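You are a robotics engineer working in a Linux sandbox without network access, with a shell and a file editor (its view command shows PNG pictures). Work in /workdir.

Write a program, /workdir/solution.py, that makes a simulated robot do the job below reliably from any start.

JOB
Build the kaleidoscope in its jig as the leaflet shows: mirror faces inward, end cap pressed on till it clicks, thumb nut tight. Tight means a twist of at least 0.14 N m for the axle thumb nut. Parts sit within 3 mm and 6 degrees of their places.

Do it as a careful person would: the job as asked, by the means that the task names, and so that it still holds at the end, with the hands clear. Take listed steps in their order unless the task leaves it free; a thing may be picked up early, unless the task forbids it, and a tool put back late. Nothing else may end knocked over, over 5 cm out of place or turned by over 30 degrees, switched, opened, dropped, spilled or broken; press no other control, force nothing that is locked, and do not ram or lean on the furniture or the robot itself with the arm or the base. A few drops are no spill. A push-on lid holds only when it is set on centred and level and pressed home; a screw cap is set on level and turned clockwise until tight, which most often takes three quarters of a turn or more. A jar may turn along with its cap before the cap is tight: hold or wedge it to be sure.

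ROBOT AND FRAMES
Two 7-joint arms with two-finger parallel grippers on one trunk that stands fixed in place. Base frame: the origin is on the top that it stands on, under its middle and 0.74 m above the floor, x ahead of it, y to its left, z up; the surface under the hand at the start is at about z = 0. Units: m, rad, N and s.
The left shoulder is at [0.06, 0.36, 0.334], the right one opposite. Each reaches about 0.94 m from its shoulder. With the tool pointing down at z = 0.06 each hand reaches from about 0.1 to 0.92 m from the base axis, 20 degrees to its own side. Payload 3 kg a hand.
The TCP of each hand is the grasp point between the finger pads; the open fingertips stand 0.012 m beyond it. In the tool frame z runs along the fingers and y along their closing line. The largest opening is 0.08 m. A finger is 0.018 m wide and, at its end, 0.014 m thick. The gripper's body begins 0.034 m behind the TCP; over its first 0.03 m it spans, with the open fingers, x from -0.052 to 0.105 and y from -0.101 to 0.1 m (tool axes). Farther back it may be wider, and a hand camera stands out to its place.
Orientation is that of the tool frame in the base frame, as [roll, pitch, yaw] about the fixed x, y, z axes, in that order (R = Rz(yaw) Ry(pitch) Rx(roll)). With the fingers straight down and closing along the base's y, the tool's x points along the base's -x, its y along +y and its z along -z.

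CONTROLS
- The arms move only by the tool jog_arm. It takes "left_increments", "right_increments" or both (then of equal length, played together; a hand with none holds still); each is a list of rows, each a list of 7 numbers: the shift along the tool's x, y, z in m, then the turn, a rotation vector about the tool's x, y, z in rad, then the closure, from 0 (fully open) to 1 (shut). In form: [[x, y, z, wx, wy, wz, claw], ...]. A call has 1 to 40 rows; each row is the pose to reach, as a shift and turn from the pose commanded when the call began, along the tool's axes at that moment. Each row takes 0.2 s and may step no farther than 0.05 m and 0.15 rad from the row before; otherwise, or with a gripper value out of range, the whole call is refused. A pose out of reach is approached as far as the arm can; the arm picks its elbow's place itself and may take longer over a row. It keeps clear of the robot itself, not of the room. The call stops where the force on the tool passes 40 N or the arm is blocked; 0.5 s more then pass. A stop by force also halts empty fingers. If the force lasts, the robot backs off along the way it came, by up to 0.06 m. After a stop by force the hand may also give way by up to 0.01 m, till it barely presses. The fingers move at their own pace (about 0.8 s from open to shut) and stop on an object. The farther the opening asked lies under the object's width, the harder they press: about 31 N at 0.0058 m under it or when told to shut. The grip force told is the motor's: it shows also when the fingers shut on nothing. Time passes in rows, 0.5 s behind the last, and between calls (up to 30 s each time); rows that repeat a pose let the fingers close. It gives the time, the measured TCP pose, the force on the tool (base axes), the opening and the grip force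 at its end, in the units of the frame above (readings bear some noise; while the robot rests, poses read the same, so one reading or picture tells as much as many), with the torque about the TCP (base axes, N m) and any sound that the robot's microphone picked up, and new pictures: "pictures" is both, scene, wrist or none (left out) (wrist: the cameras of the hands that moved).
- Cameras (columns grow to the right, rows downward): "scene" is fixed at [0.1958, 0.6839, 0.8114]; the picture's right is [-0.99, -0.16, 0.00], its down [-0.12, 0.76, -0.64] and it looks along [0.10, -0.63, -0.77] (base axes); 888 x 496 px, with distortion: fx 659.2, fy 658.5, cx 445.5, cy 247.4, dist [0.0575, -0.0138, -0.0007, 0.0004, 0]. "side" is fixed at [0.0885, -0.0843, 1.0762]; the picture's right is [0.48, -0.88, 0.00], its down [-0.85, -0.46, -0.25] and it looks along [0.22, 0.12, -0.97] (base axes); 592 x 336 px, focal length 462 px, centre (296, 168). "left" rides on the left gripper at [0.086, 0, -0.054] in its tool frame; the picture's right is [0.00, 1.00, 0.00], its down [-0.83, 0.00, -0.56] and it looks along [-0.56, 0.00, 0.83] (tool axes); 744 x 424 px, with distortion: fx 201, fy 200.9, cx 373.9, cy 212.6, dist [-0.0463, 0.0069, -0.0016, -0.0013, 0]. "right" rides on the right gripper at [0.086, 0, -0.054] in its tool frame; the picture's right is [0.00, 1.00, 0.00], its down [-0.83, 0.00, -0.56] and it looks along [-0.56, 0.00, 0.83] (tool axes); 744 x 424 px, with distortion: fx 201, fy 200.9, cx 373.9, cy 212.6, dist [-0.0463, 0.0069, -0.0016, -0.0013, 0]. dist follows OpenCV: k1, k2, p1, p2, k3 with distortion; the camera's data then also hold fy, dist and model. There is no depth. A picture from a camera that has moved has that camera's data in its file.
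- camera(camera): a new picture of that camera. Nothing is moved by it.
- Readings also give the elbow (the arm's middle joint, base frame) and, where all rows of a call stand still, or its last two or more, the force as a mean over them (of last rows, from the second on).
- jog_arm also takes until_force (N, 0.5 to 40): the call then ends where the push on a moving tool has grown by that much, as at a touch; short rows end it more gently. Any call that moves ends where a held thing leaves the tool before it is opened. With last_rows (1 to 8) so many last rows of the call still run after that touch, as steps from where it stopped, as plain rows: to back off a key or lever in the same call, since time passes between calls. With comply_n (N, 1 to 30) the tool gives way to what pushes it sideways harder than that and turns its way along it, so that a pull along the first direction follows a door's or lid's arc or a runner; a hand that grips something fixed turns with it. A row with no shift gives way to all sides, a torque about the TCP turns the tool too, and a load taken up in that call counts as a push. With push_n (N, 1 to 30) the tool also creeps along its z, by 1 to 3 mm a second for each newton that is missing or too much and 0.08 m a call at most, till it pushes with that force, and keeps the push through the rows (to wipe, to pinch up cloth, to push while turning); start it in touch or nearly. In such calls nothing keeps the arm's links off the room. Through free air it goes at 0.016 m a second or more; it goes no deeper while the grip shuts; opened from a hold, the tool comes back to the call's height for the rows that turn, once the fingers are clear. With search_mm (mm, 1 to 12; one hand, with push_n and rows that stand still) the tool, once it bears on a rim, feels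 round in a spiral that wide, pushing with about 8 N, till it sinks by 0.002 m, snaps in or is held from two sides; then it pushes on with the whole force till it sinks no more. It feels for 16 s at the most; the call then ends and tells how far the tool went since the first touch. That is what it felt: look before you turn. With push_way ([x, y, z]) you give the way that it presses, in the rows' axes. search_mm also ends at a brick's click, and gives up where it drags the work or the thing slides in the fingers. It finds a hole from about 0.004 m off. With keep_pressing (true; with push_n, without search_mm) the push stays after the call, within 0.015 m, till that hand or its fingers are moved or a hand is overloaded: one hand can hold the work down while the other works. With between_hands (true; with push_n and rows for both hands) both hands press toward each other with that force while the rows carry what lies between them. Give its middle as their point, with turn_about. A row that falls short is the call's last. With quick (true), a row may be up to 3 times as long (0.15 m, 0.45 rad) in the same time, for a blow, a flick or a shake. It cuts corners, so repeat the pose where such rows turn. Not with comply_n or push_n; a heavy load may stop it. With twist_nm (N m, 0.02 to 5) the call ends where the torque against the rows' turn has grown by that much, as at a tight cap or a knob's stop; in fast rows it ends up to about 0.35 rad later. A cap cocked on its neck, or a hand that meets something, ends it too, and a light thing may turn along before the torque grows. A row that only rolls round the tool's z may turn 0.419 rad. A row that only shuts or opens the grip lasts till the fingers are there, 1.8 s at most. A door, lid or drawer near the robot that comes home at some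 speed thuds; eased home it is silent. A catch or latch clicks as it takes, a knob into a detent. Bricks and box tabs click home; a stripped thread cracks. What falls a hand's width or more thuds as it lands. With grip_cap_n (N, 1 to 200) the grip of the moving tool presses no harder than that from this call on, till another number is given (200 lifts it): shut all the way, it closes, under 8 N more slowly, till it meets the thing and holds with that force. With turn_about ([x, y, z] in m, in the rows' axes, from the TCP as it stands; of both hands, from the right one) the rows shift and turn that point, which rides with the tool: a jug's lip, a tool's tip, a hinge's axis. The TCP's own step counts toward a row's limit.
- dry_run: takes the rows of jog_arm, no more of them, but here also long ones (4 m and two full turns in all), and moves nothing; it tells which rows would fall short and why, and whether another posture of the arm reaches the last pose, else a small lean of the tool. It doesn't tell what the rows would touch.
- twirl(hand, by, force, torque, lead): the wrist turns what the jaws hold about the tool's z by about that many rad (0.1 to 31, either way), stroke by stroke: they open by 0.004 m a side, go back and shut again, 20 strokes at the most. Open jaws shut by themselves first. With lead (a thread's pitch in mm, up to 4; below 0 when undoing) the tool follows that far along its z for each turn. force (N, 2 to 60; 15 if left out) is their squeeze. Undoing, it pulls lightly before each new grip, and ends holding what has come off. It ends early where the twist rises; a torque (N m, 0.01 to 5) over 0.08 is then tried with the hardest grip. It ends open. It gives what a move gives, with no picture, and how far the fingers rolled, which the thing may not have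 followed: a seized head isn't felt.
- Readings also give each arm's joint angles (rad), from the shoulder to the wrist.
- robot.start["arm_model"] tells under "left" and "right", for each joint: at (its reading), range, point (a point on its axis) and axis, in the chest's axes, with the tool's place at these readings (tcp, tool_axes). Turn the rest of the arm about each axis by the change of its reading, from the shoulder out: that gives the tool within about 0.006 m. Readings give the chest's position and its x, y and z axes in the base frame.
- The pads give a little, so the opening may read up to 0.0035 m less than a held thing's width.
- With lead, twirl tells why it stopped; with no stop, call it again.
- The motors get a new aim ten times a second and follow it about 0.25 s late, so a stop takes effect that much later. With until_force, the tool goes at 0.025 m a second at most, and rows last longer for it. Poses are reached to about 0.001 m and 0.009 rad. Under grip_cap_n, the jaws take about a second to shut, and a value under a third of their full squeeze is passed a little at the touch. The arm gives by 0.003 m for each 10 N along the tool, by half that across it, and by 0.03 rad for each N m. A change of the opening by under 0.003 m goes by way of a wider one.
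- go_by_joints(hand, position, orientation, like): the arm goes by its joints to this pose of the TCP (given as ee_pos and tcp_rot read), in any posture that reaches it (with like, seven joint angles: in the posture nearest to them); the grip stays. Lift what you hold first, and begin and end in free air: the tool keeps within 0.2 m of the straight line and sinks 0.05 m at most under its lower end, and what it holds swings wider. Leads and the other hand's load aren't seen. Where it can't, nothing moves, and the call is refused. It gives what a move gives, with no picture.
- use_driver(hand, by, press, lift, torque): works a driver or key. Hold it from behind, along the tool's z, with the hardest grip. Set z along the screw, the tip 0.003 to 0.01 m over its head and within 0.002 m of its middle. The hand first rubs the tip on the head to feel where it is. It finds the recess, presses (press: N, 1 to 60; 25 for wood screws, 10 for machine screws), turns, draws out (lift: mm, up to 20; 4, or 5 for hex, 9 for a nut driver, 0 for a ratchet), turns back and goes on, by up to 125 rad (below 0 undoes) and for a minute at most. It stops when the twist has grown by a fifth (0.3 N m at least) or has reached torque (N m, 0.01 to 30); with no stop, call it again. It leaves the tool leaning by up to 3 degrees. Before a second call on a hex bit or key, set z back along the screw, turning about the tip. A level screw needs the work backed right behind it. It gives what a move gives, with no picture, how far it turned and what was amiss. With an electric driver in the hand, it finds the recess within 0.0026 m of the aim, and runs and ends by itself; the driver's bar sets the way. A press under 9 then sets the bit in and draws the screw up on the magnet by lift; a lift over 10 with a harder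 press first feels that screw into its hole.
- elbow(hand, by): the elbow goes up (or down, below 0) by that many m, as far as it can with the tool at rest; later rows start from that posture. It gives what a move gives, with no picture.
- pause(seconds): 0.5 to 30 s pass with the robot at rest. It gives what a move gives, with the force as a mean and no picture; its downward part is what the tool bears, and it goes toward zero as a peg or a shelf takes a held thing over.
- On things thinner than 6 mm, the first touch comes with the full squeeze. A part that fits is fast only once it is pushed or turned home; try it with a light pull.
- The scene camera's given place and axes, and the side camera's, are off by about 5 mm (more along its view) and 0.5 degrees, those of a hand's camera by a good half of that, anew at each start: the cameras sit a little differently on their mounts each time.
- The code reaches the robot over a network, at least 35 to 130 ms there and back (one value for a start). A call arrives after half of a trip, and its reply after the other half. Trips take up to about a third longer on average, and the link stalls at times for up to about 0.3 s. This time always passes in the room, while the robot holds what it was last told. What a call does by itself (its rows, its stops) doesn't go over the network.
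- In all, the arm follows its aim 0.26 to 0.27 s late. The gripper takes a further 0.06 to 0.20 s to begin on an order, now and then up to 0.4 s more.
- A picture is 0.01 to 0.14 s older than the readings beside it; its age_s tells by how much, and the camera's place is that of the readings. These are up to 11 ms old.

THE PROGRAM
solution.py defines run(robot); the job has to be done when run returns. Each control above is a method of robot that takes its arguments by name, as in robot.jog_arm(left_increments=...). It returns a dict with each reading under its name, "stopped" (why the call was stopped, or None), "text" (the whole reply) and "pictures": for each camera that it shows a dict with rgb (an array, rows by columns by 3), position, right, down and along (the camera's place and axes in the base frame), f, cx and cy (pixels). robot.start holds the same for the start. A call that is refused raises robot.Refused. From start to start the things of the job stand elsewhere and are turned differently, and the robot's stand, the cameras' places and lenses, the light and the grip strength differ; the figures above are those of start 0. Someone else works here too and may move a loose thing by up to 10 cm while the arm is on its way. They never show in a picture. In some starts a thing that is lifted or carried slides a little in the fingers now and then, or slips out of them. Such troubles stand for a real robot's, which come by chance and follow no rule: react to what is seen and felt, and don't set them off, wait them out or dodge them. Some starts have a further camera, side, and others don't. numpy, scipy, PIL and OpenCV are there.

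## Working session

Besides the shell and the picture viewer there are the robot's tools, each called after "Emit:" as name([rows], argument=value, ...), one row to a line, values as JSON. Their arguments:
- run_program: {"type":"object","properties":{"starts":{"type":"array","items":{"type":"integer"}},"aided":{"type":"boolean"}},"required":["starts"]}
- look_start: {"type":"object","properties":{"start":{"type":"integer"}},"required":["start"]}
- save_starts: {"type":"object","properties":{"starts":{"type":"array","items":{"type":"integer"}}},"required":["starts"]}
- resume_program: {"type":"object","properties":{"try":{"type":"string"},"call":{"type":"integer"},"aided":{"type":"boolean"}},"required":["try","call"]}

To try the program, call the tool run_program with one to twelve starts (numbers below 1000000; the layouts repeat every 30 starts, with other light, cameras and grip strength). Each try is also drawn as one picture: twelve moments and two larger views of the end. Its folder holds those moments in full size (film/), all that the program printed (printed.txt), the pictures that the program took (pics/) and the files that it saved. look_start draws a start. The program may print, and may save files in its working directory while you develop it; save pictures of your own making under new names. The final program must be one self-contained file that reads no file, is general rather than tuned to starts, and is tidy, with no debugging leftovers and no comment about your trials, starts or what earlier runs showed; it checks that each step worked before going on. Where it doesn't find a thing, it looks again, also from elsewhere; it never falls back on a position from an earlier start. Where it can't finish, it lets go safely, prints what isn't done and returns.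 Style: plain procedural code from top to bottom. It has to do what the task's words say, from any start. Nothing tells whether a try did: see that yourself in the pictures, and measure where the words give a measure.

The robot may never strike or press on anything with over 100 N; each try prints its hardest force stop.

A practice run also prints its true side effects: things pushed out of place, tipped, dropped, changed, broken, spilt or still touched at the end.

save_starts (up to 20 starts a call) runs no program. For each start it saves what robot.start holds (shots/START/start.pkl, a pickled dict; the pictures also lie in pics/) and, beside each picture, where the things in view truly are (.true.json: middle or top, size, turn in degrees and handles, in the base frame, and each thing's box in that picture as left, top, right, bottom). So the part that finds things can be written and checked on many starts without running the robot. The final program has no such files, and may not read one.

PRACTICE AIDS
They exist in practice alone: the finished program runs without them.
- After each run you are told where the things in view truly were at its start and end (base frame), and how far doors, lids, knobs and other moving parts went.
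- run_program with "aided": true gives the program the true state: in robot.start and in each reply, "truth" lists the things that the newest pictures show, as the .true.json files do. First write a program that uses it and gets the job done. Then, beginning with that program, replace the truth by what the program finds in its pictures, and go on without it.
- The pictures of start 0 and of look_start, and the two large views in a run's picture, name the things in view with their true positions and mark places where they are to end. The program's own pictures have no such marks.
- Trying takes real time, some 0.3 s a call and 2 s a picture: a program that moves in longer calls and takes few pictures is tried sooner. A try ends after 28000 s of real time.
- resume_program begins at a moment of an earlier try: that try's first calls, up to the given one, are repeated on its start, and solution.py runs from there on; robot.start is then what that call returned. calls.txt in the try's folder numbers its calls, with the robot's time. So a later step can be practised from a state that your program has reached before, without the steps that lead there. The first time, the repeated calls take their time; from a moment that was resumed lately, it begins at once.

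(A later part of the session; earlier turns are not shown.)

```bash
cd /workdir; cat > lst2.py <<'E'
import json,pickle,glob,sys
import numpy as np
for s in range(40):
    th={}
    for f in glob.glob(f'shots/{s}/pics/*.true.json'):
        for t in json.load(open(f))['things']:
            th[(t['name'],tuple(t['centre']))]=t
    b=[t for t in th.values() if 'barrel' in t['name']][0]
    out=f"{s:2d} B {b['centre'][:2]} {b['yaw']} "
    for n in ['nut','spacer','cap','green','red']:
        l=[t for t in th.values() if n in t['name']]
        if not l: out+=f' {n}:NONE'; continue
        t=l[0]
        out+=f" {n}:({t['centre'][0]:.2f},{t['centre'][1]:.2f},{t['centre'][2]:.3f})"+(f"T{t['tilt']}" if t['tilt'] else '')
    oth=[t['name'] for t in th.values() if not any(k in t['name'] for k in ['nut','spacer','cap','green','red','kaleid','mirror'])]
    print(out,[ (t['yaw']) for t in th.values() if 'mirror' in t['name']],oth)
E
python3 lst2.py
```

```text
 0 B [0.317, 0.07] -90.0  nut:(0.24,0.03,0.019) spacer:(0.41,0.09,0.017) cap:(0.35,0.17,0.024) green:(0.24,-0.29,0.018)T17 red:(0.40,-0.18,0.019) [-90.0, -90.0, -90.0] []
 1 B [0.367, -0.08] -90.0  nut:(0.25,-0.37,0.019) spacer:(0.32,-0.21,0.017) cap:(0.45,-0.02,0.024) green:(0.25,-0.08,0.019) red:(0.49,-0.36,0.019) [-90.0, -90.0, -90.0] []
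 2 B [0.367, -0.03] -90.0  nut:(0.43,-0.01,0.019) spacer:(0.31,-0.09,0.017) cap:(0.24,0.11,0.024) green:(0.38,-0.21,0.019) red:(0.26,-0.32,0.019) [-90.0, -90.0, -90.0] []
 3 B [0.367, -0.13] -90.0  nut:(0.48,-0.25,0.019) spacer:(0.19,-0.33,0.005) cap:(0.51,-0.17,0.024) green:(0.26,-0.04,0.019) red:(0.29,-0.33,0.019) [-90.0, -90.0, -90.0] []
 4 B [0.367, 0.02] -90.0  nut:(0.45,-0.02,0.019) spacer:(0.45,-0.32,0.017) cap:(0.42,0.20,0.024) green:(0.49,-0.10,0.019) red:(0.28,-0.14,0.019) [-90.0, -90.0, -90.0] []
 5 B [0.317, -0.13] -90.0  nut:(0.45,-0.38,0.019) spacer:(0.23,-0.48,0.017) cap:(0.24,0.03,0.024) green:(0.15,-0.14,0.018)T18 red:(0.19,-0.26,0.019) [-90.0, -90.0, -90.0] []
 6 B [0.367, -0.08] -90.0  nut:(0.25,-0.35,0.019) spacer:(0.31,-0.14,0.017) cap:(0.43,-0.41,0.024) green:(0.50,-0.19,0.019) red:(0.20,-0.24,0.017)T16 [-90.0, -90.0, -90.0] []
 7 B [0.367, -0.13] -90.0  nut:(0.27,-0.47,0.019) spacer:(0.22,-0.04,0.017) cap:(0.26,-0.20,0.024) green:(0.26,-0.33,0.019) red:(0.42,-0.32,0.019) [-90.0, -90.0, -90.0] []
 8 B [0.367, -0.08] -90.0  nut:(0.42,-0.40,0.019) spacer:(0.45,-0.14,0.017) cap:(0.30,0.00,0.024) green:(0.26,-0.18,0.019) red:(0.29,-0.44,0.019) [-90.0, -90.0, -90.0] []
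 9 B [0.367, -0.08] -90.0  nut:(0.23,-0.40,0.019) spacer:(0.32,-0.46,0.006)T90 cap:(0.46,-0.39,0.024) green:(0.35,-0.36,0.019) red:(0.19,-0.14,0.016)T14 [-90.0, -90.0, -90.0] []
10 B [0.317, 0.02] -90.0  nut:(0.21,0.02,0.019) spacer:NONE cap:(0.21,0.09,0.024) green:(0.39,-0.10,0.019) red:(0.42,0.06,0.019) [-90.0, -90.0, -90.0] ['label feeder']
11 B [0.317, 0.07] -90.0  nut:(0.16,-0.01,0.019) spacer:(0.43,0.04,0.017) cap:(0.26,-0.08,0.024) green:(0.23,-0.25,0.019) red:(0.15,-0.10,0.017)T16 [-90.0, -90.0, -90.0] []
12 B [0.367, -0.08] -90.0  nut:(0.21,-0.15,0.019) spacer:(0.42,-0.14,0.017) cap:(0.41,0.10,0.024) green:(0.26,0.00,0.019) red:(0.47,-0.03,0.019) [-90.0, -90.0, -90.0] []
13 B [0.367, -0.13] -90.0  nut:(0.29,-0.47,0.019) spacer:(0.22,-0.40,0.017) cap:(0.23,-0.09,0.024) green:(0.32,-0.22,0.019) red:(0.47,-0.45,0.019) [-90.0, -90.0, -90.0] []
14 B [0.367, -0.08] -90.0  nut:(0.48,-0.29,0.019) spacer:(0.26,-0.04,0.017) cap:(0.43,0.04,0.024) green:(0.47,-0.08,0.019) red:(0.23,-0.32,0.019) [-90.0, -90.0, -90.0] []
15 B [0.317, -0.13] -90.0  nut:(0.14,-0.43,0.012)T90 spacer:(0.17,-0.07,0.017) cap:(0.42,-0.09,0.024) green:(0.20,-0.16,0.019) red:(0.24,-0.40,0.019) [-90.0, -90.0, -90.0] []
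16 B [0.317, -0.03] -90.0  nut:(0.28,-0.32,0.019) spacer:(0.46,-0.07,0.017) cap:(0.41,0.07,0.024) green:(0.40,-0.32,0.019) red:(0.20,-0.25,0.019) [-90.0, -90.0, -90.0] []
17 B [0.367, -0.08] -90.0  nut:(0.22,-0.20,0.019) spacer:(0.34,-0.16,0.017) cap:(0.28,-0.26,0.024) green:(0.24,-0.01,0.019) red:(0.45,-0.36,0.019) [-90.0, -90.0, -90.0] []
18 B [0.367, -0.08] -90.0  nut:(0.47,-0.10,0.019) spacer:(0.46,-0.22,0.017) cap:(0.25,0.05,0.024) green:(0.21,-0.33,0.019) red:(0.21,-0.11,0.019) [-90.0, -90.0, -90.0] []Traceback (most recent call last):
  File "/workdir/lst2.py", line 8, in <module>
    b=[t for t in th.values() if 'barrel' in t['name']][0]
      ~~~~~~~~~~~~~~~~~~~~~~~~~~~~~~~~~~~~~~~~~~~~~~~~~^^^
IndexError: list index out of range
```

Emit:
look_start(start=8)

```text
t: 0.0
left_ee_pos: [0.5912, 0.2807, 0.3714]
left_tcp_rot: [-3.141, 0.0, -3.141]
left_ft_force: [-0.4, 0.3, 0.5]
left_moment: [0.01, 0.01, -0.02]
left_grip_width: 0.0801
left_finger_force: 0.1
left_joint angles: [0.089, -0.059, 0.059, 2.035, 0.003, 1.164, 0.147]
left_elbow: [0.1246, 0.3486, 0.6535]
right_ee_pos: [0.5324, -0.1913, 0.3222]
right_tcp_rot: [-3.141, 0.0, 3.141]
right_ft_force: [-0.4, -0.5, 0.2]
right_moment: [0.0, 0.03, 0.01]
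right_grip_width: 0.08
right_finger_force: 0.0
right_joint angles: [0.244, -0.126, 0.096, 2.241, 0.014, 1.026, 0.332]
right_elbow: [0.0998, -0.3421, 0.6583]
chest position: [-0.0, -0.0, 0.3341]
chest axes: [[1.0, 0.0004, 0.0], [-0.0004, 1.0, 0.0], [0.0, 0.0, 1.0]]
pictures: runs/003_start8/pics/000_scene.png, runs/003_start8/pics/000_right.png, runs/003_start8/pics/000_left.png, runs/003_start8/pics/000_side.png
```

```bash
cd /workdir; sed -i "s/b=\[t for t in th.values() if 'barrel' in t\['name'\]\]\[0\]/b=([t for t in th.values() if 'barrel' in t['name']]+[dict(centre=[0,0],yaw=0)])[0]/" lst2.py; python3 lst2.py | tail -21
```

```text
19 B [0, 0] 0  nut:(0.49,-0.02,0.019) spacer:(0.51,-0.16,0.017) cap:(0.22,-0.32,0.024) green:(0.46,-0.29,0.019) red:(0.33,-0.23,0.019) [-90.0, -90.0, -90.0] []
20 B [0.317, -0.13] -90.0  nut:(0.45,-0.18,0.019) spacer:(0.34,-0.48,0.017) cap:(0.26,-0.49,0.024) green:(0.41,-0.26,0.019) red:(0.24,-0.28,0.019) [-90.0, -90.0, -90.0] []
21 B [0.367, -0.13] -90.0  nut:(0.44,-0.15,0.019) spacer:(0.22,-0.21,0.017) cap:(0.27,0.03,0.024) green:(0.46,0.00,0.019) red:(0.48,-0.33,0.019) [-90.0, -90.0, -90.0] []
22 B [0.317, -0.03] -90.0  nut:(0.16,-0.15,0.019) spacer:(0.21,0.05,0.017) cap:(0.20,0.17,0.024) green:(0.41,-0.14,0.019) red:(0.22,-0.06,0.019) [-90.0, -90.0, -90.0] []
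23 B [0.317, 0.02] -90.0  nut:(0.20,-0.17,0.019) spacer:(0.24,-0.04,0.017) cap:(0.22,0.06,0.024) green:(0.36,-0.09,0.019) red:(0.29,-0.28,0.019) [-90.0, -90.0, -90.0] []
24 B [0, 0] 0  nut:(0.41,-0.09,0.019) spacer:NONE cap:(0.23,-0.07,0.024) green:(0.42,0.03,0.019) red:(0.44,-0.23,0.019) [-90.0, -90.0, -90.0] []
25 B [0.367, 0.02] -90.0  nut:(0.50,-0.23,0.019) spacer:(0.22,-0.07,0.017) cap:(0.24,0.14,0.024) green:(0.27,-0.34,0.019) red:(0.48,-0.10,0.019) [-90.0, -90.0, -90.0] []
26 B [0.367, -0.08] -90.0  nut:(0.21,-0.18,0.019) spacer:(0.38,-0.02,0.017) cap:(0.49,-0.13,0.024) green:(0.31,-0.20,0.019) red:(0.50,-0.33,0.019) [-90.0, -90.0, -90.0] []
27 B [0, 0] 0  nut:(0.41,-0.01,0.019) spacer:(0.28,-0.21,0.017) cap:(0.43,0.12,0.024) green:(0.20,-0.26,0.019) red:(0.45,-0.16,0.019) [-90.0, -90.0, -90.0] []
28 B [0.367, -0.08] -90.0  nut:(0.42,-0.14,0.019) spacer:(0.40,-0.01,0.017) cap:(0.30,0.13,0.024) green:(0.22,-0.31,0.019) red:(0.31,-0.43,0.019) [-90.0, -90.0, -90.0] []
29 B [0.367, -0.13] -90.0  nut:(0.34,-0.41,0.019) spacer:(0.28,0.02,0.017) cap:(0.22,-0.09,0.024) green:(0.35,-0.24,0.019) red:(0.48,-0.30,0.019) [-90.0, -90.0, -90.0] []
30 B [0.317, 0.07] -90.0  nut:(0.24,0.03,0.019) spacer:(0.41,0.09,0.017) cap:(0.35,0.17,0.024) green:(0.24,-0.29,0.018)T17 red:(0.40,-0.18,0.019) [-90.0, -90.0, -90.0] []
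31 B [0.367, -0.08] -90.0  nut:(0.25,-0.37,0.019) spacer:(0.32,-0.21,0.017) cap:(0.45,-0.02,0.024) green:(0.25,-0.08,0.019) red:(0.49,-0.36,0.019) [-90.0, -90.0, -90.0] []
32 B [0.367, -0.03] -90.0  nut:(0.43,-0.01,0.019) spacer:(0.31,-0.09,0.017) cap:(0.24,0.11,0.024) green:(0.38,-0.21,0.019) red:(0.26,-0.32,0.019) [-90.0, -90.0, -90.0] []
33 B [0.367, -0.13] -90.0  nut:(0.48,-0.25,0.019) spacer:(0.19,-0.33,0.005) cap:(0.51,-0.17,0.024) green:(0.26,-0.04,0.019) red:(0.29,-0.33,0.019) [-90.0, -90.0, -90.0] []
34 B [0.367, 0.02] -90.0  nut:(0.45,-0.02,0.019) spacer:(0.45,-0.32,0.017) cap:(0.41,0.20,0.024) green:(0.49,-0.10,0.019) red:(0.28,-0.14,0.019) [-90.0, -90.0, -90.0] []
35 B [0.317, -0.13] -90.0  nut:(0.45,-0.38,0.019) spacer:(0.23,-0.48,0.017) cap:(0.24,0.03,0.024) green:(0.15,-0.14,0.018)T18 red:(0.19,-0.26,0.019) [-90.0, -90.0, -90.0] []
36 B [0.367, -0.08] -90.0  nut:(0.25,-0.35,0.019) spacer:(0.31,-0.14,0.017) cap:(0.43,-0.41,0.024) green:(0.50,-0.19,0.019) red:(0.20,-0.24,0.017)T16 [-90.0, -90.0, -90.0] []
37 B [0.367, -0.13] -90.0  nut:(0.27,-0.47,0.019) spacer:(0.22,-0.04,0.017) cap:(0.26,-0.20,0.024) green:(0.26,-0.33,0.019) red:(0.42,-0.32,0.019) [-90.0, -90.0, -90.0] []
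38 B [0.367, -0.08] -90.0  nut:(0.42,-0.40,0.019) spacer:(0.45,-0.14,0.017) cap:(0.30,0.00,0.024) green:(0.26,-0.18,0.019) red:(0.29,-0.44,0.019) [-90.0, -90.0, -90.0] []
39 B [0.367, -0.08] -90.0  nut:(0.23,-0.40,0.019) spacer:(0.32,-0.46,0.006)T90 cap:(0.46,-0.39,0.024) green:(0.35,-0.36,0.019) red:(0.19,-0.14,0.016)T14 [-90.0, -90.0, -90.0] []
```

View /workdir/runs/003_start8/pics/000_scene.png

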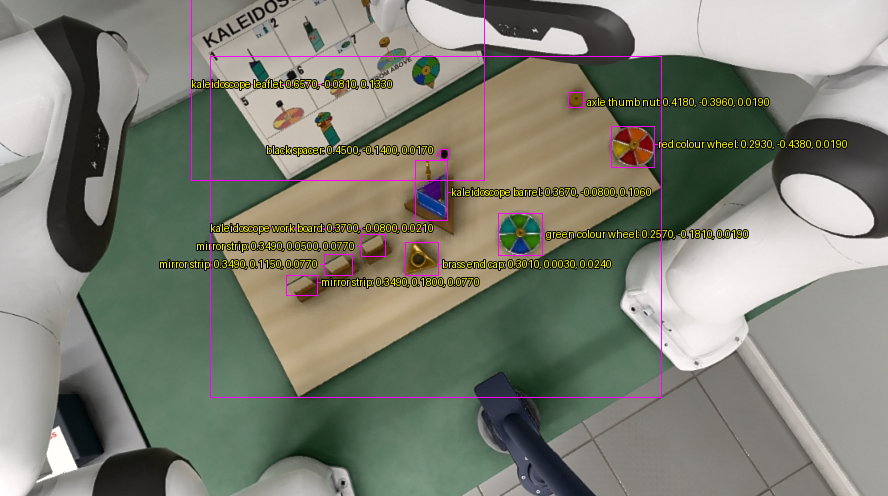

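```bash
cd /workdir; mkdir -p v; python3 -c "
import cv2,numpy as np
ims=[cv2.imread(f'shots/{s}/pics/000_scene.png') for s in [1,2,3,5,7,9]]
cv2.imwrite('v/a.png',np.vstack([np.hstack(ims[i:i+2]) for i in (0,2,4)]))
"
```

```text
(no output)
```

View /workdir/v/a.png

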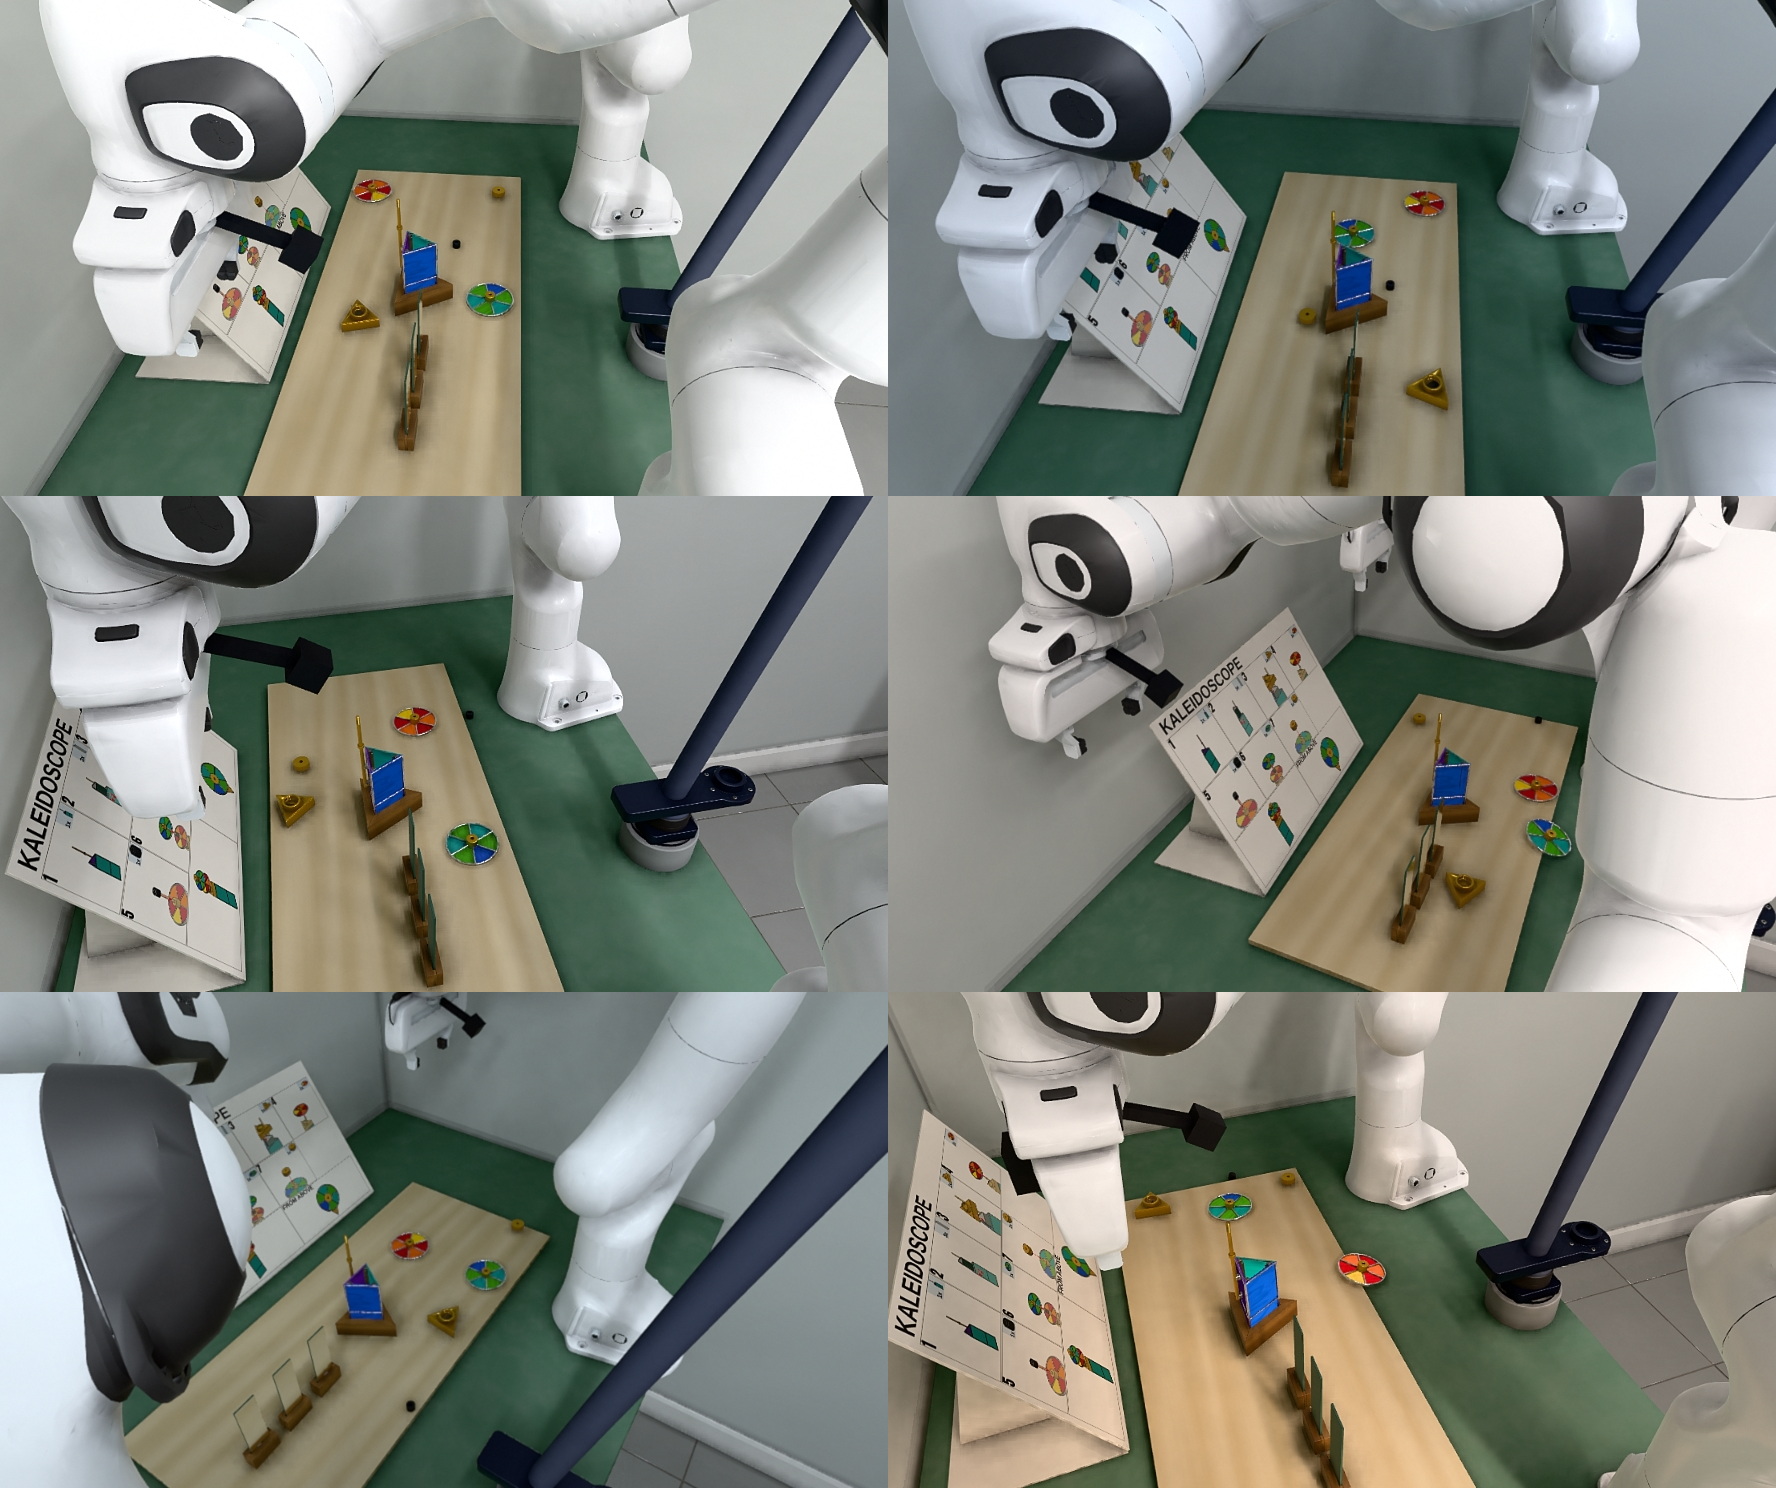

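```bash
cd /workdir; cat > devlib.py <<'E'
import numpy as np, cv2, pickle
from scipy.spatial.transform import Rotation as Rot
DOWN=np.diag([-1.,1.,-1.])
S={}
def Rz(a): return Rot.from_euler('z',a).as_matrix()
def Ry(a): return Rot.from_euler('y',a).as_matrix()
def Rx(a): return Rot.from_euler('x',a).as_matrix()
def init(robot):
    S['r']=robot; S['last']=robot.start; S['claw']={'left':0,'right':0}; S['n']=0
def pose(h):
    d=S['last']; return np.array(d[h+'_ee_pos']),Rot.from_euler('xyz',d[h+'_tcp_rot']).as_matrix()
def note(d):
    S['last']={**S['last'],**d}; return d
def goto(h,p,R=None,claw=None,step=0.04,turn=0.14,hold=0,**kw):
    p0,R0=pose(h)
    if R is None: R=R0
    if claw is not None: S['claw'][h]=claw
    d=R0.T@(np.array(p)-p0); w=Rot.from_matrix(R0.T@R).as_rotvec()
    n=int(max(1,np.ceil(np.linalg.norm(d)/step),np.ceil(np.linalg.norm(w)/turn)))
    n=min(n,40-hold)
    rows=[[*map(float,d*k/n),*map(float,w*k/n),float(S['claw'][h])] for k in range(1,n+1)]
    rows+= [rows[-1]]*hold
    r=note(S['r'].jog_arm(**{h+'_increments':rows},**kw))
    p1,R1=pose(h)
    print('goto',h,np.round(p,4),'err',np.round((p1-p)*1000,1),np.round(np.degrees(Rot.from_matrix(R1@R.T).as_rotvec()),2),'F',r[h+'_ft_force'],'M',r[h+'_moment'],'w',r[h+'_grip_width'],r[h+'_finger_force'],r['stopped'] or '', r.get('sound',''))
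    return r
def snap(cam,name=None):
    r=S['r'].camera(camera=cam)
    pic=r['pictures'][cam]
    S['n']+=1
    pic=dict(pic); pic['reply']={k:v for k,v in S['last'].items() if k not in('pictures',)}; pic['truth']=r.get('truth')
    pickle.dump(pic,open(f"{name or 'p%03d'%S['n']}.pkl",'wb'))
    return pic
CAMP=np.array([0.086,0,-0.054]); CAMA=np.array([-0.5622,0,0.827])
def look(h,target,dist,R,name=None):
    p=np.array(target)-R@(CAMP+CAMA*dist)
    goto(h,p,R); return snap(h,name)
E
cat > solution.py <<'E'
import sys
sys.path.insert(0,'/workdir')
from devlib import *
def run(robot):
    init(robot)
    import os; print(os.getcwd())
    print(robot.start.keys())
    # leaflet
    goto('left',[0.35,0.45,0.37],DOWN)
    for y in (0.12,0.02,-0.08):
        goto('right',[0.50,y,0.27],Ry(-0.35)@DOWN); snap('right')
    goto('right',[0.47,0.02,0.20],Ry(-0.35)@DOWN)if False else None
    goto('right',[0.40,0.07,0.30],DOWN); snap('right')
    goto('right',[0.33,0.07,0.24],DOWN); snap('right')
    goto('right',[0.38,0.07,0.23],DOWN); snap('right')
    goto('right',[0.38,0.07,0.23],Ry(0.55)@DOWN); snap('right')
    snap('scene'); snap('side')
    r=robot.pause(seconds=0.5); print(r['text']); print(r.keys())
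E
```

```text
(no output)
```

Emit:
run_program(starts=[0], aided=true)

```text
start 0: the program ran to its end; ended at 17 s after 18 calls; force stops 0; side effects: none; picture: runs/004_start0/film.png
truly, at the start (base frame, m): mirror strip middle [0.299, 0.2, 0.077], turned -90.0 degrees; mirror strip middle [0.299, 0.265, 0.077], turned -90.0 degrees; mirror strip middle [0.299, 0.33, 0.077], turned -90.0 degrees; red colour wheel middle [0.404, -0.181, 0.019], turned -122.0 degrees; green colour wheel middle [0.243, -0.295, 0.018], turned 57.0 degrees; black spacer middle [0.408, 0.086, 0.017], turned 41.0 degrees; brass end cap middle [0.352, 0.173, 0.024], turned -109.0 degrees; axle thumb nut middle [0.245, 0.033, 0.019], turned 123.0 degrees; kaleidoscope leaflet middle [0.622, 0.023, 0.133], turned -88.0 degrees; kaleidoscope barrel middle [0.317, 0.07, 0.106], turned -90.0 degrees; kaleidoscope work board middle [0.32, 0.07, 0.021], turned -90.0 degrees
truly, at the end (base frame, m): mirror strip middle [0.299, 0.2, 0.077], turned -90.0 degrees; mirror strip middle [0.299, 0.265, 0.077], turned -90.0 degrees; mirror strip middle [0.299, 0.33, 0.077], turned -90.0 degrees; red colour wheel middle [0.404, -0.181, 0.019], turned -122.0 degrees; green colour wheel middle [0.243, -0.295, 0.018], turned 57.0 degrees; black spacer middle [0.408, 0.086, 0.017], turned 41.0 degrees; brass end cap middle [0.352, 0.173, 0.024], turned -109.0 degrees; axle thumb nut middle [0.245, 0.033, 0.019], turned 123.0 degrees; kaleidoscope barrel middle [0.317, 0.07, 0.106], turned -90.0 degrees; kaleidoscope work board middle [0.32, 0.07, 0.021], turned -90.0 degrees; kaleidoscope leaflet middle [0.622, 0.023, 0.133], turned -88.0 degrees
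, 'left_moment', 'left_grip_width', 'left_finger_force', 'left_joint angles', 'left_elbow', 'right_ee_pos', 'right_tcp_rot', 'right_ft_force', 'right_moment', 'right_grip_width', 'right_finger_force', 'right_joint angles', 'right_elbow', 'chest position', 'chest axes', 'truth', 'pictures', 'arm_model'])
goto left [0.35 0.45 0.37] err [ 0.2 -0.7  0.6] [-0.09 -0.17  0.03] F [-0.6, -0.5, -0.6] M [0.03, 0.04, -0.01] w 0.08 0.1  
goto right [0.5  0.12 0.27] err [-0.2  0.2 -1.6] [-0.09 -0.06 -0.24] F [-0.3, 0.7, 0.4] M [0.04, 0.01, 0.02] w 0.0804 0.0  
goto right [0.5  0.02 0.27] err [0.9 0.  1.4] [ 0.02  0.06 -0.08] F [-0.5, -0.4, 0.4] M [0.01, -0.05, -0.01] w 0.0804 0.0  
goto right [ 0.5  -0.08  0.27] err [0.3 0.8 0.4] [ 0.19 -0.11  0.51] F [-0.1, 0.1, 0.1] M [-0.05, 0.02, -0.01] w 0.0804 0.1  
goto right [0.4  0.07 0.3 ] err [0.3 1.7 1.1] [-0.32  0.17 -0.21] F [-0.1, -0.6, 0.1] M [-0.01, 0.0, 0.01] w 0.0804 0.1  
goto right [0.33 0.07 0.24] err [ 1.3 -1.3 -0.4] [ 0.32  0.23 -0.21] F [0.6, -0.1, -0.9] M [-0.01, -0.01, 0.0] w 0.0804 0.1  
goto right [0.38 0.07 0.23] err [-1.1  0.9 -0.2] [-0.02 -0.23  0.32] F [-0.2, 1.4, -0.7] M [-0.05, -0.01, -0.01] w 0.0804 0.1  
goto right [0.38 0.07 0.23] err [ 0.3 -2.8 -1.6] [-0.02  0.06 -0.25] F [-0.3, 0.1, 0.2] M [-0.01, -0.01, 0.0] w 0.0804 0.1  
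t: 16.6
left_ee_pos: [0.3502, 0.4493, 0.3708]
left_tcp_rot: [-3.142, 0.0, -3.141]
left_ft_force: [-0.3, -0.8, 0.4]
left_mean force: [0.11, 0.16, 0.33]
left_moment: [-0.02, 0.02, -0.02]
left_grip_width: 0.08
left_finger_force: 0.0
left_joint angles: [-0.168, -0.829, -0.108, 2.686, -0.084, 1.283, -0.216]
left_elbow: [-0.1188, 0.3386, 0.6085]
right_ee_pos: [0.3803, 0.0673, 0.2285]
right_tcp_rot: [3.141, -0.55, 3.139]
right_ft_force: [0.1, 0.4, -0.2]
right_mean force: [0.11, -0.37, 0.11]
right_moment: [0.03, 0.0, 0.02]
right_grip_width: 0.0804
right_finger_force: 0.1
right_joint angles: [0.564, 0.305, 0.251, 1.937, 0.33, 1.314, 0.672]
right_elbow: [0.1927, -0.2505, 0.6106]
chest position: [-0.0001, 0.0001, 0.3338]
chest axes: [[1.0, 0.0, 0.0], [0.0, 1.0, 0.0], [0.0, 0.0, 1.0]]
dict_keys(['stopped', 'text', 't', 'left_ee_pos', 'left_tcp_rot', 'left_ft_force', 'left_mean force', 'left_moment', 'left_grip_width', 'left_finger_force', 'left_joint angles', 'left_elbow', 'right_ee_pos', 'right_tcp_rot', 'right_ft_force', 'right_mean force', 'right_moment', 'right_grip_width', 'right_finger_force', 'right_joint angles', 'right_elbow', 'chest position', 'chest axes', 'truth', 'pictures'])
```

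```bash
cd /workdir; ls -R runs/004_start0; head -5 runs/004_start0/printed.txt; cat runs/004_start0/calls.txt | head
```

```text
runs/004_start0:
calls.txt
film
film.png
p001.pkl
p002.pkl
p003.pkl
p004.pkl
p005.pkl
p006.pkl
p007.pkl
p008.pkl
p009.pkl
pics
printed.txt
solution.py

runs/004_start0/film:
00_0s.png
01_0s.png
02_5s.png
03_5s.png
04_5s.png
05_10s.png
06_10s.png
07_15s.png
08_15s.png
09_15s.png
10_17s.png
11_17s.png

runs/004_start0/pics:
000_left.json
000_left.png
000_right.json
000_right.png
000_scene.json
000_scene.png
000_side.json
000_side.png
003_right.json
003_right.png
006_right.json
006_right.png
008_right.json
008_right.png
010_right.json
010_right.png
013_right.json
013_right.png
015_right.json
015_right.png
017_right.json
017_right.png
018_scene.json
018_scene.png
019_side.json
019_side.png
/workdir/runs/004_start0
dict_keys(['stopped', 'text', 't', 'left_ee_pos', 'left_tcp_rot', 'left_ft_force', 'left_moment', 'left_grip_width', 'left_finger_force', 'left_joint angles', 'left_elbow', 'right_ee_pos', 'right_tcp_rot', 'right_ft_force', 'right_moment', 'right_grip_width', 'right_finger_force', 'right_joint angles', 'right_elbow', 'chest position', 'chest axes', 'truth', 'pictures', 'arm_model'])
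goto left [0.35 0.45 0.37] err [ 0.2 -0.7  0.6] [-0.09 -0.17  0.03] F [-0.6, -0.5, -0.6] M [0.03, 0.04, -0.01] w 0.08 0.1  
goto right [0.5  0.12 0.27] err [-0.2  0.2 -1.6] [-0.09 -0.06 -0.24] F [-0.3, 0.7, 0.4] M [0.04, 0.01, 0.02] w 0.0804 0.0  
goto right [0.5  0.02 0.27] err [0.9 0.  1.4] [ 0.02  0.06 -0.08] F [-0.5, -0.4, 0.4] M [0.01, -0.05, -0.01] w 0.0804 0.0  
1 1.1 s jog_arm
2 2.9 s jog_arm
3 3.1 s camera
4 5.1 s jog_arm
5 5.2 s camera
6 6.5 s jog_arm
7 6.6 s camera
8 8.3 s jog_arm
9 8.4 s camera
10 10.5 s jog_arm
```

View /workdir/runs/004_start0/film.png

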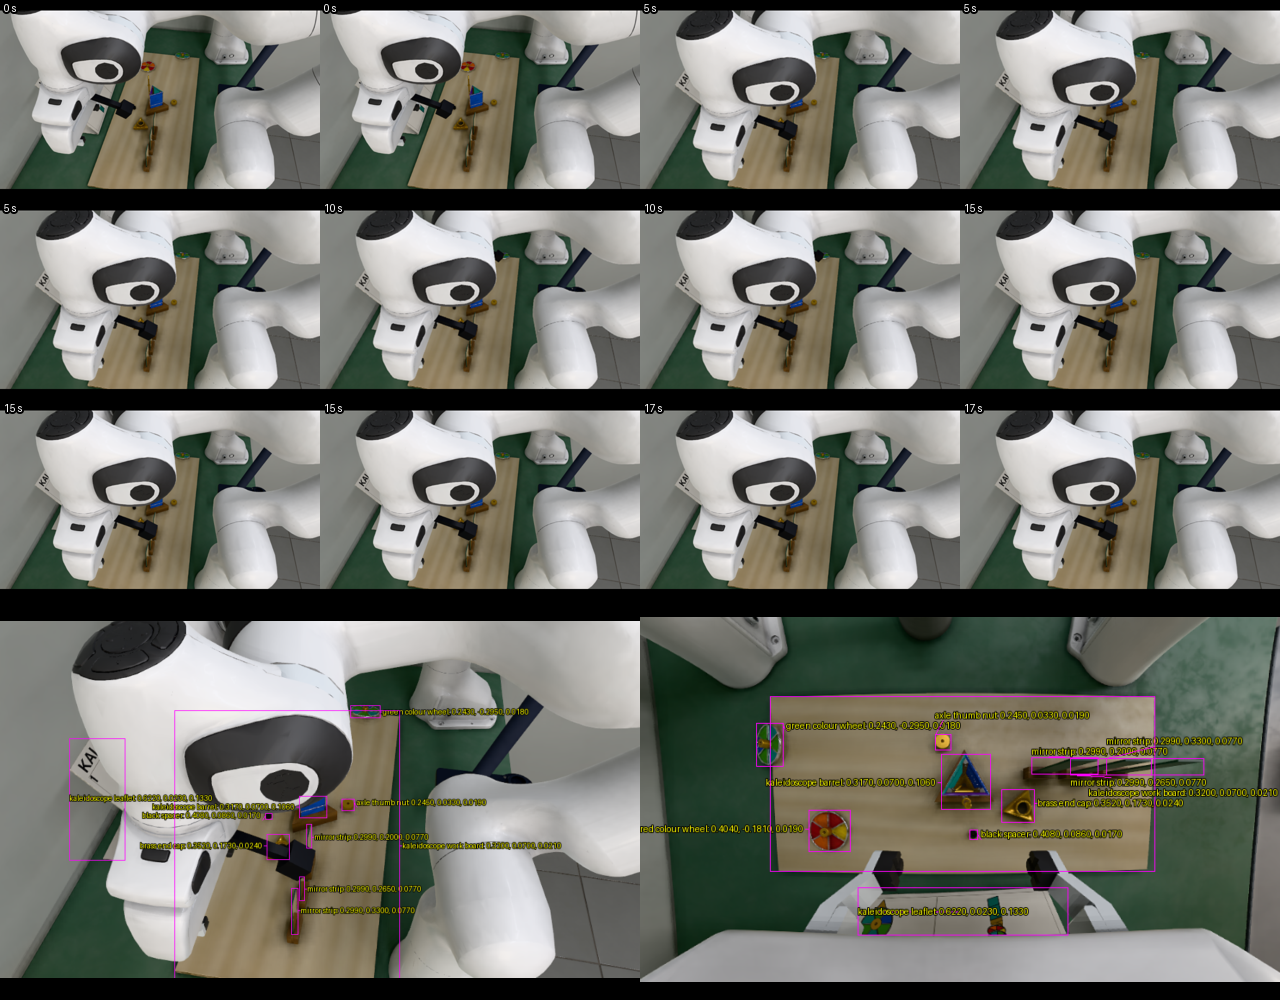

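```bash
cd /workdir; cat > mont.py <<'E'
import cv2,sys,numpy as np
# usage: mont.py out cols scale [crop x0,y0,x1,y1|-] rot files...
out,cols,sc,crop,rot=sys.argv[1],int(sys.argv[2]),float(sys.argv[3]),sys.argv[4],int(sys.argv[5])
ims=[]
for f in sys.argv[6:]:
    im=cv2.imread(f)
    if crop!='-':
        x0,y0,x1,y1=map(int,crop.split(',')); im=im[y0:y1,x0:x1]
    if rot: im=im[::-1,::-1]
    im=cv2.resize(im,None,fx=sc,fy=sc,interpolation=cv2.INTER_CUBIC)
    cv2.putText(im,'/'.join(f.split('/')[-3::2]),(3,12),0,0.45,(255,255,255),1)
    ims.append(im)
H=max(i.shape[0] for i in ims);W=max(i.shape[1] for i in ims)
ims=[cv2.copyMakeBorder(i,0,H-i.shape[0],0,W-i.shape[1],0) for i in ims]
while len(ims)%cols: ims.append(np.zeros_like(ims[0]))
cv2.imwrite(out,np.vstack([np.hstack(ims[i:i+cols]) for i in range(0,len(ims),cols)]))
E
P=runs/004_start0/pics; python3 mont.py v/a.png 1 2.2 - 1 $P/003_right.png $P/008_right.png;  python3 mont.py v/b.png 2 2.5 200,0,550,330 0 $P/010_right.png $P/013_right.png $P/015_right.png $P/017_right.png
```

```text
(no output)
```

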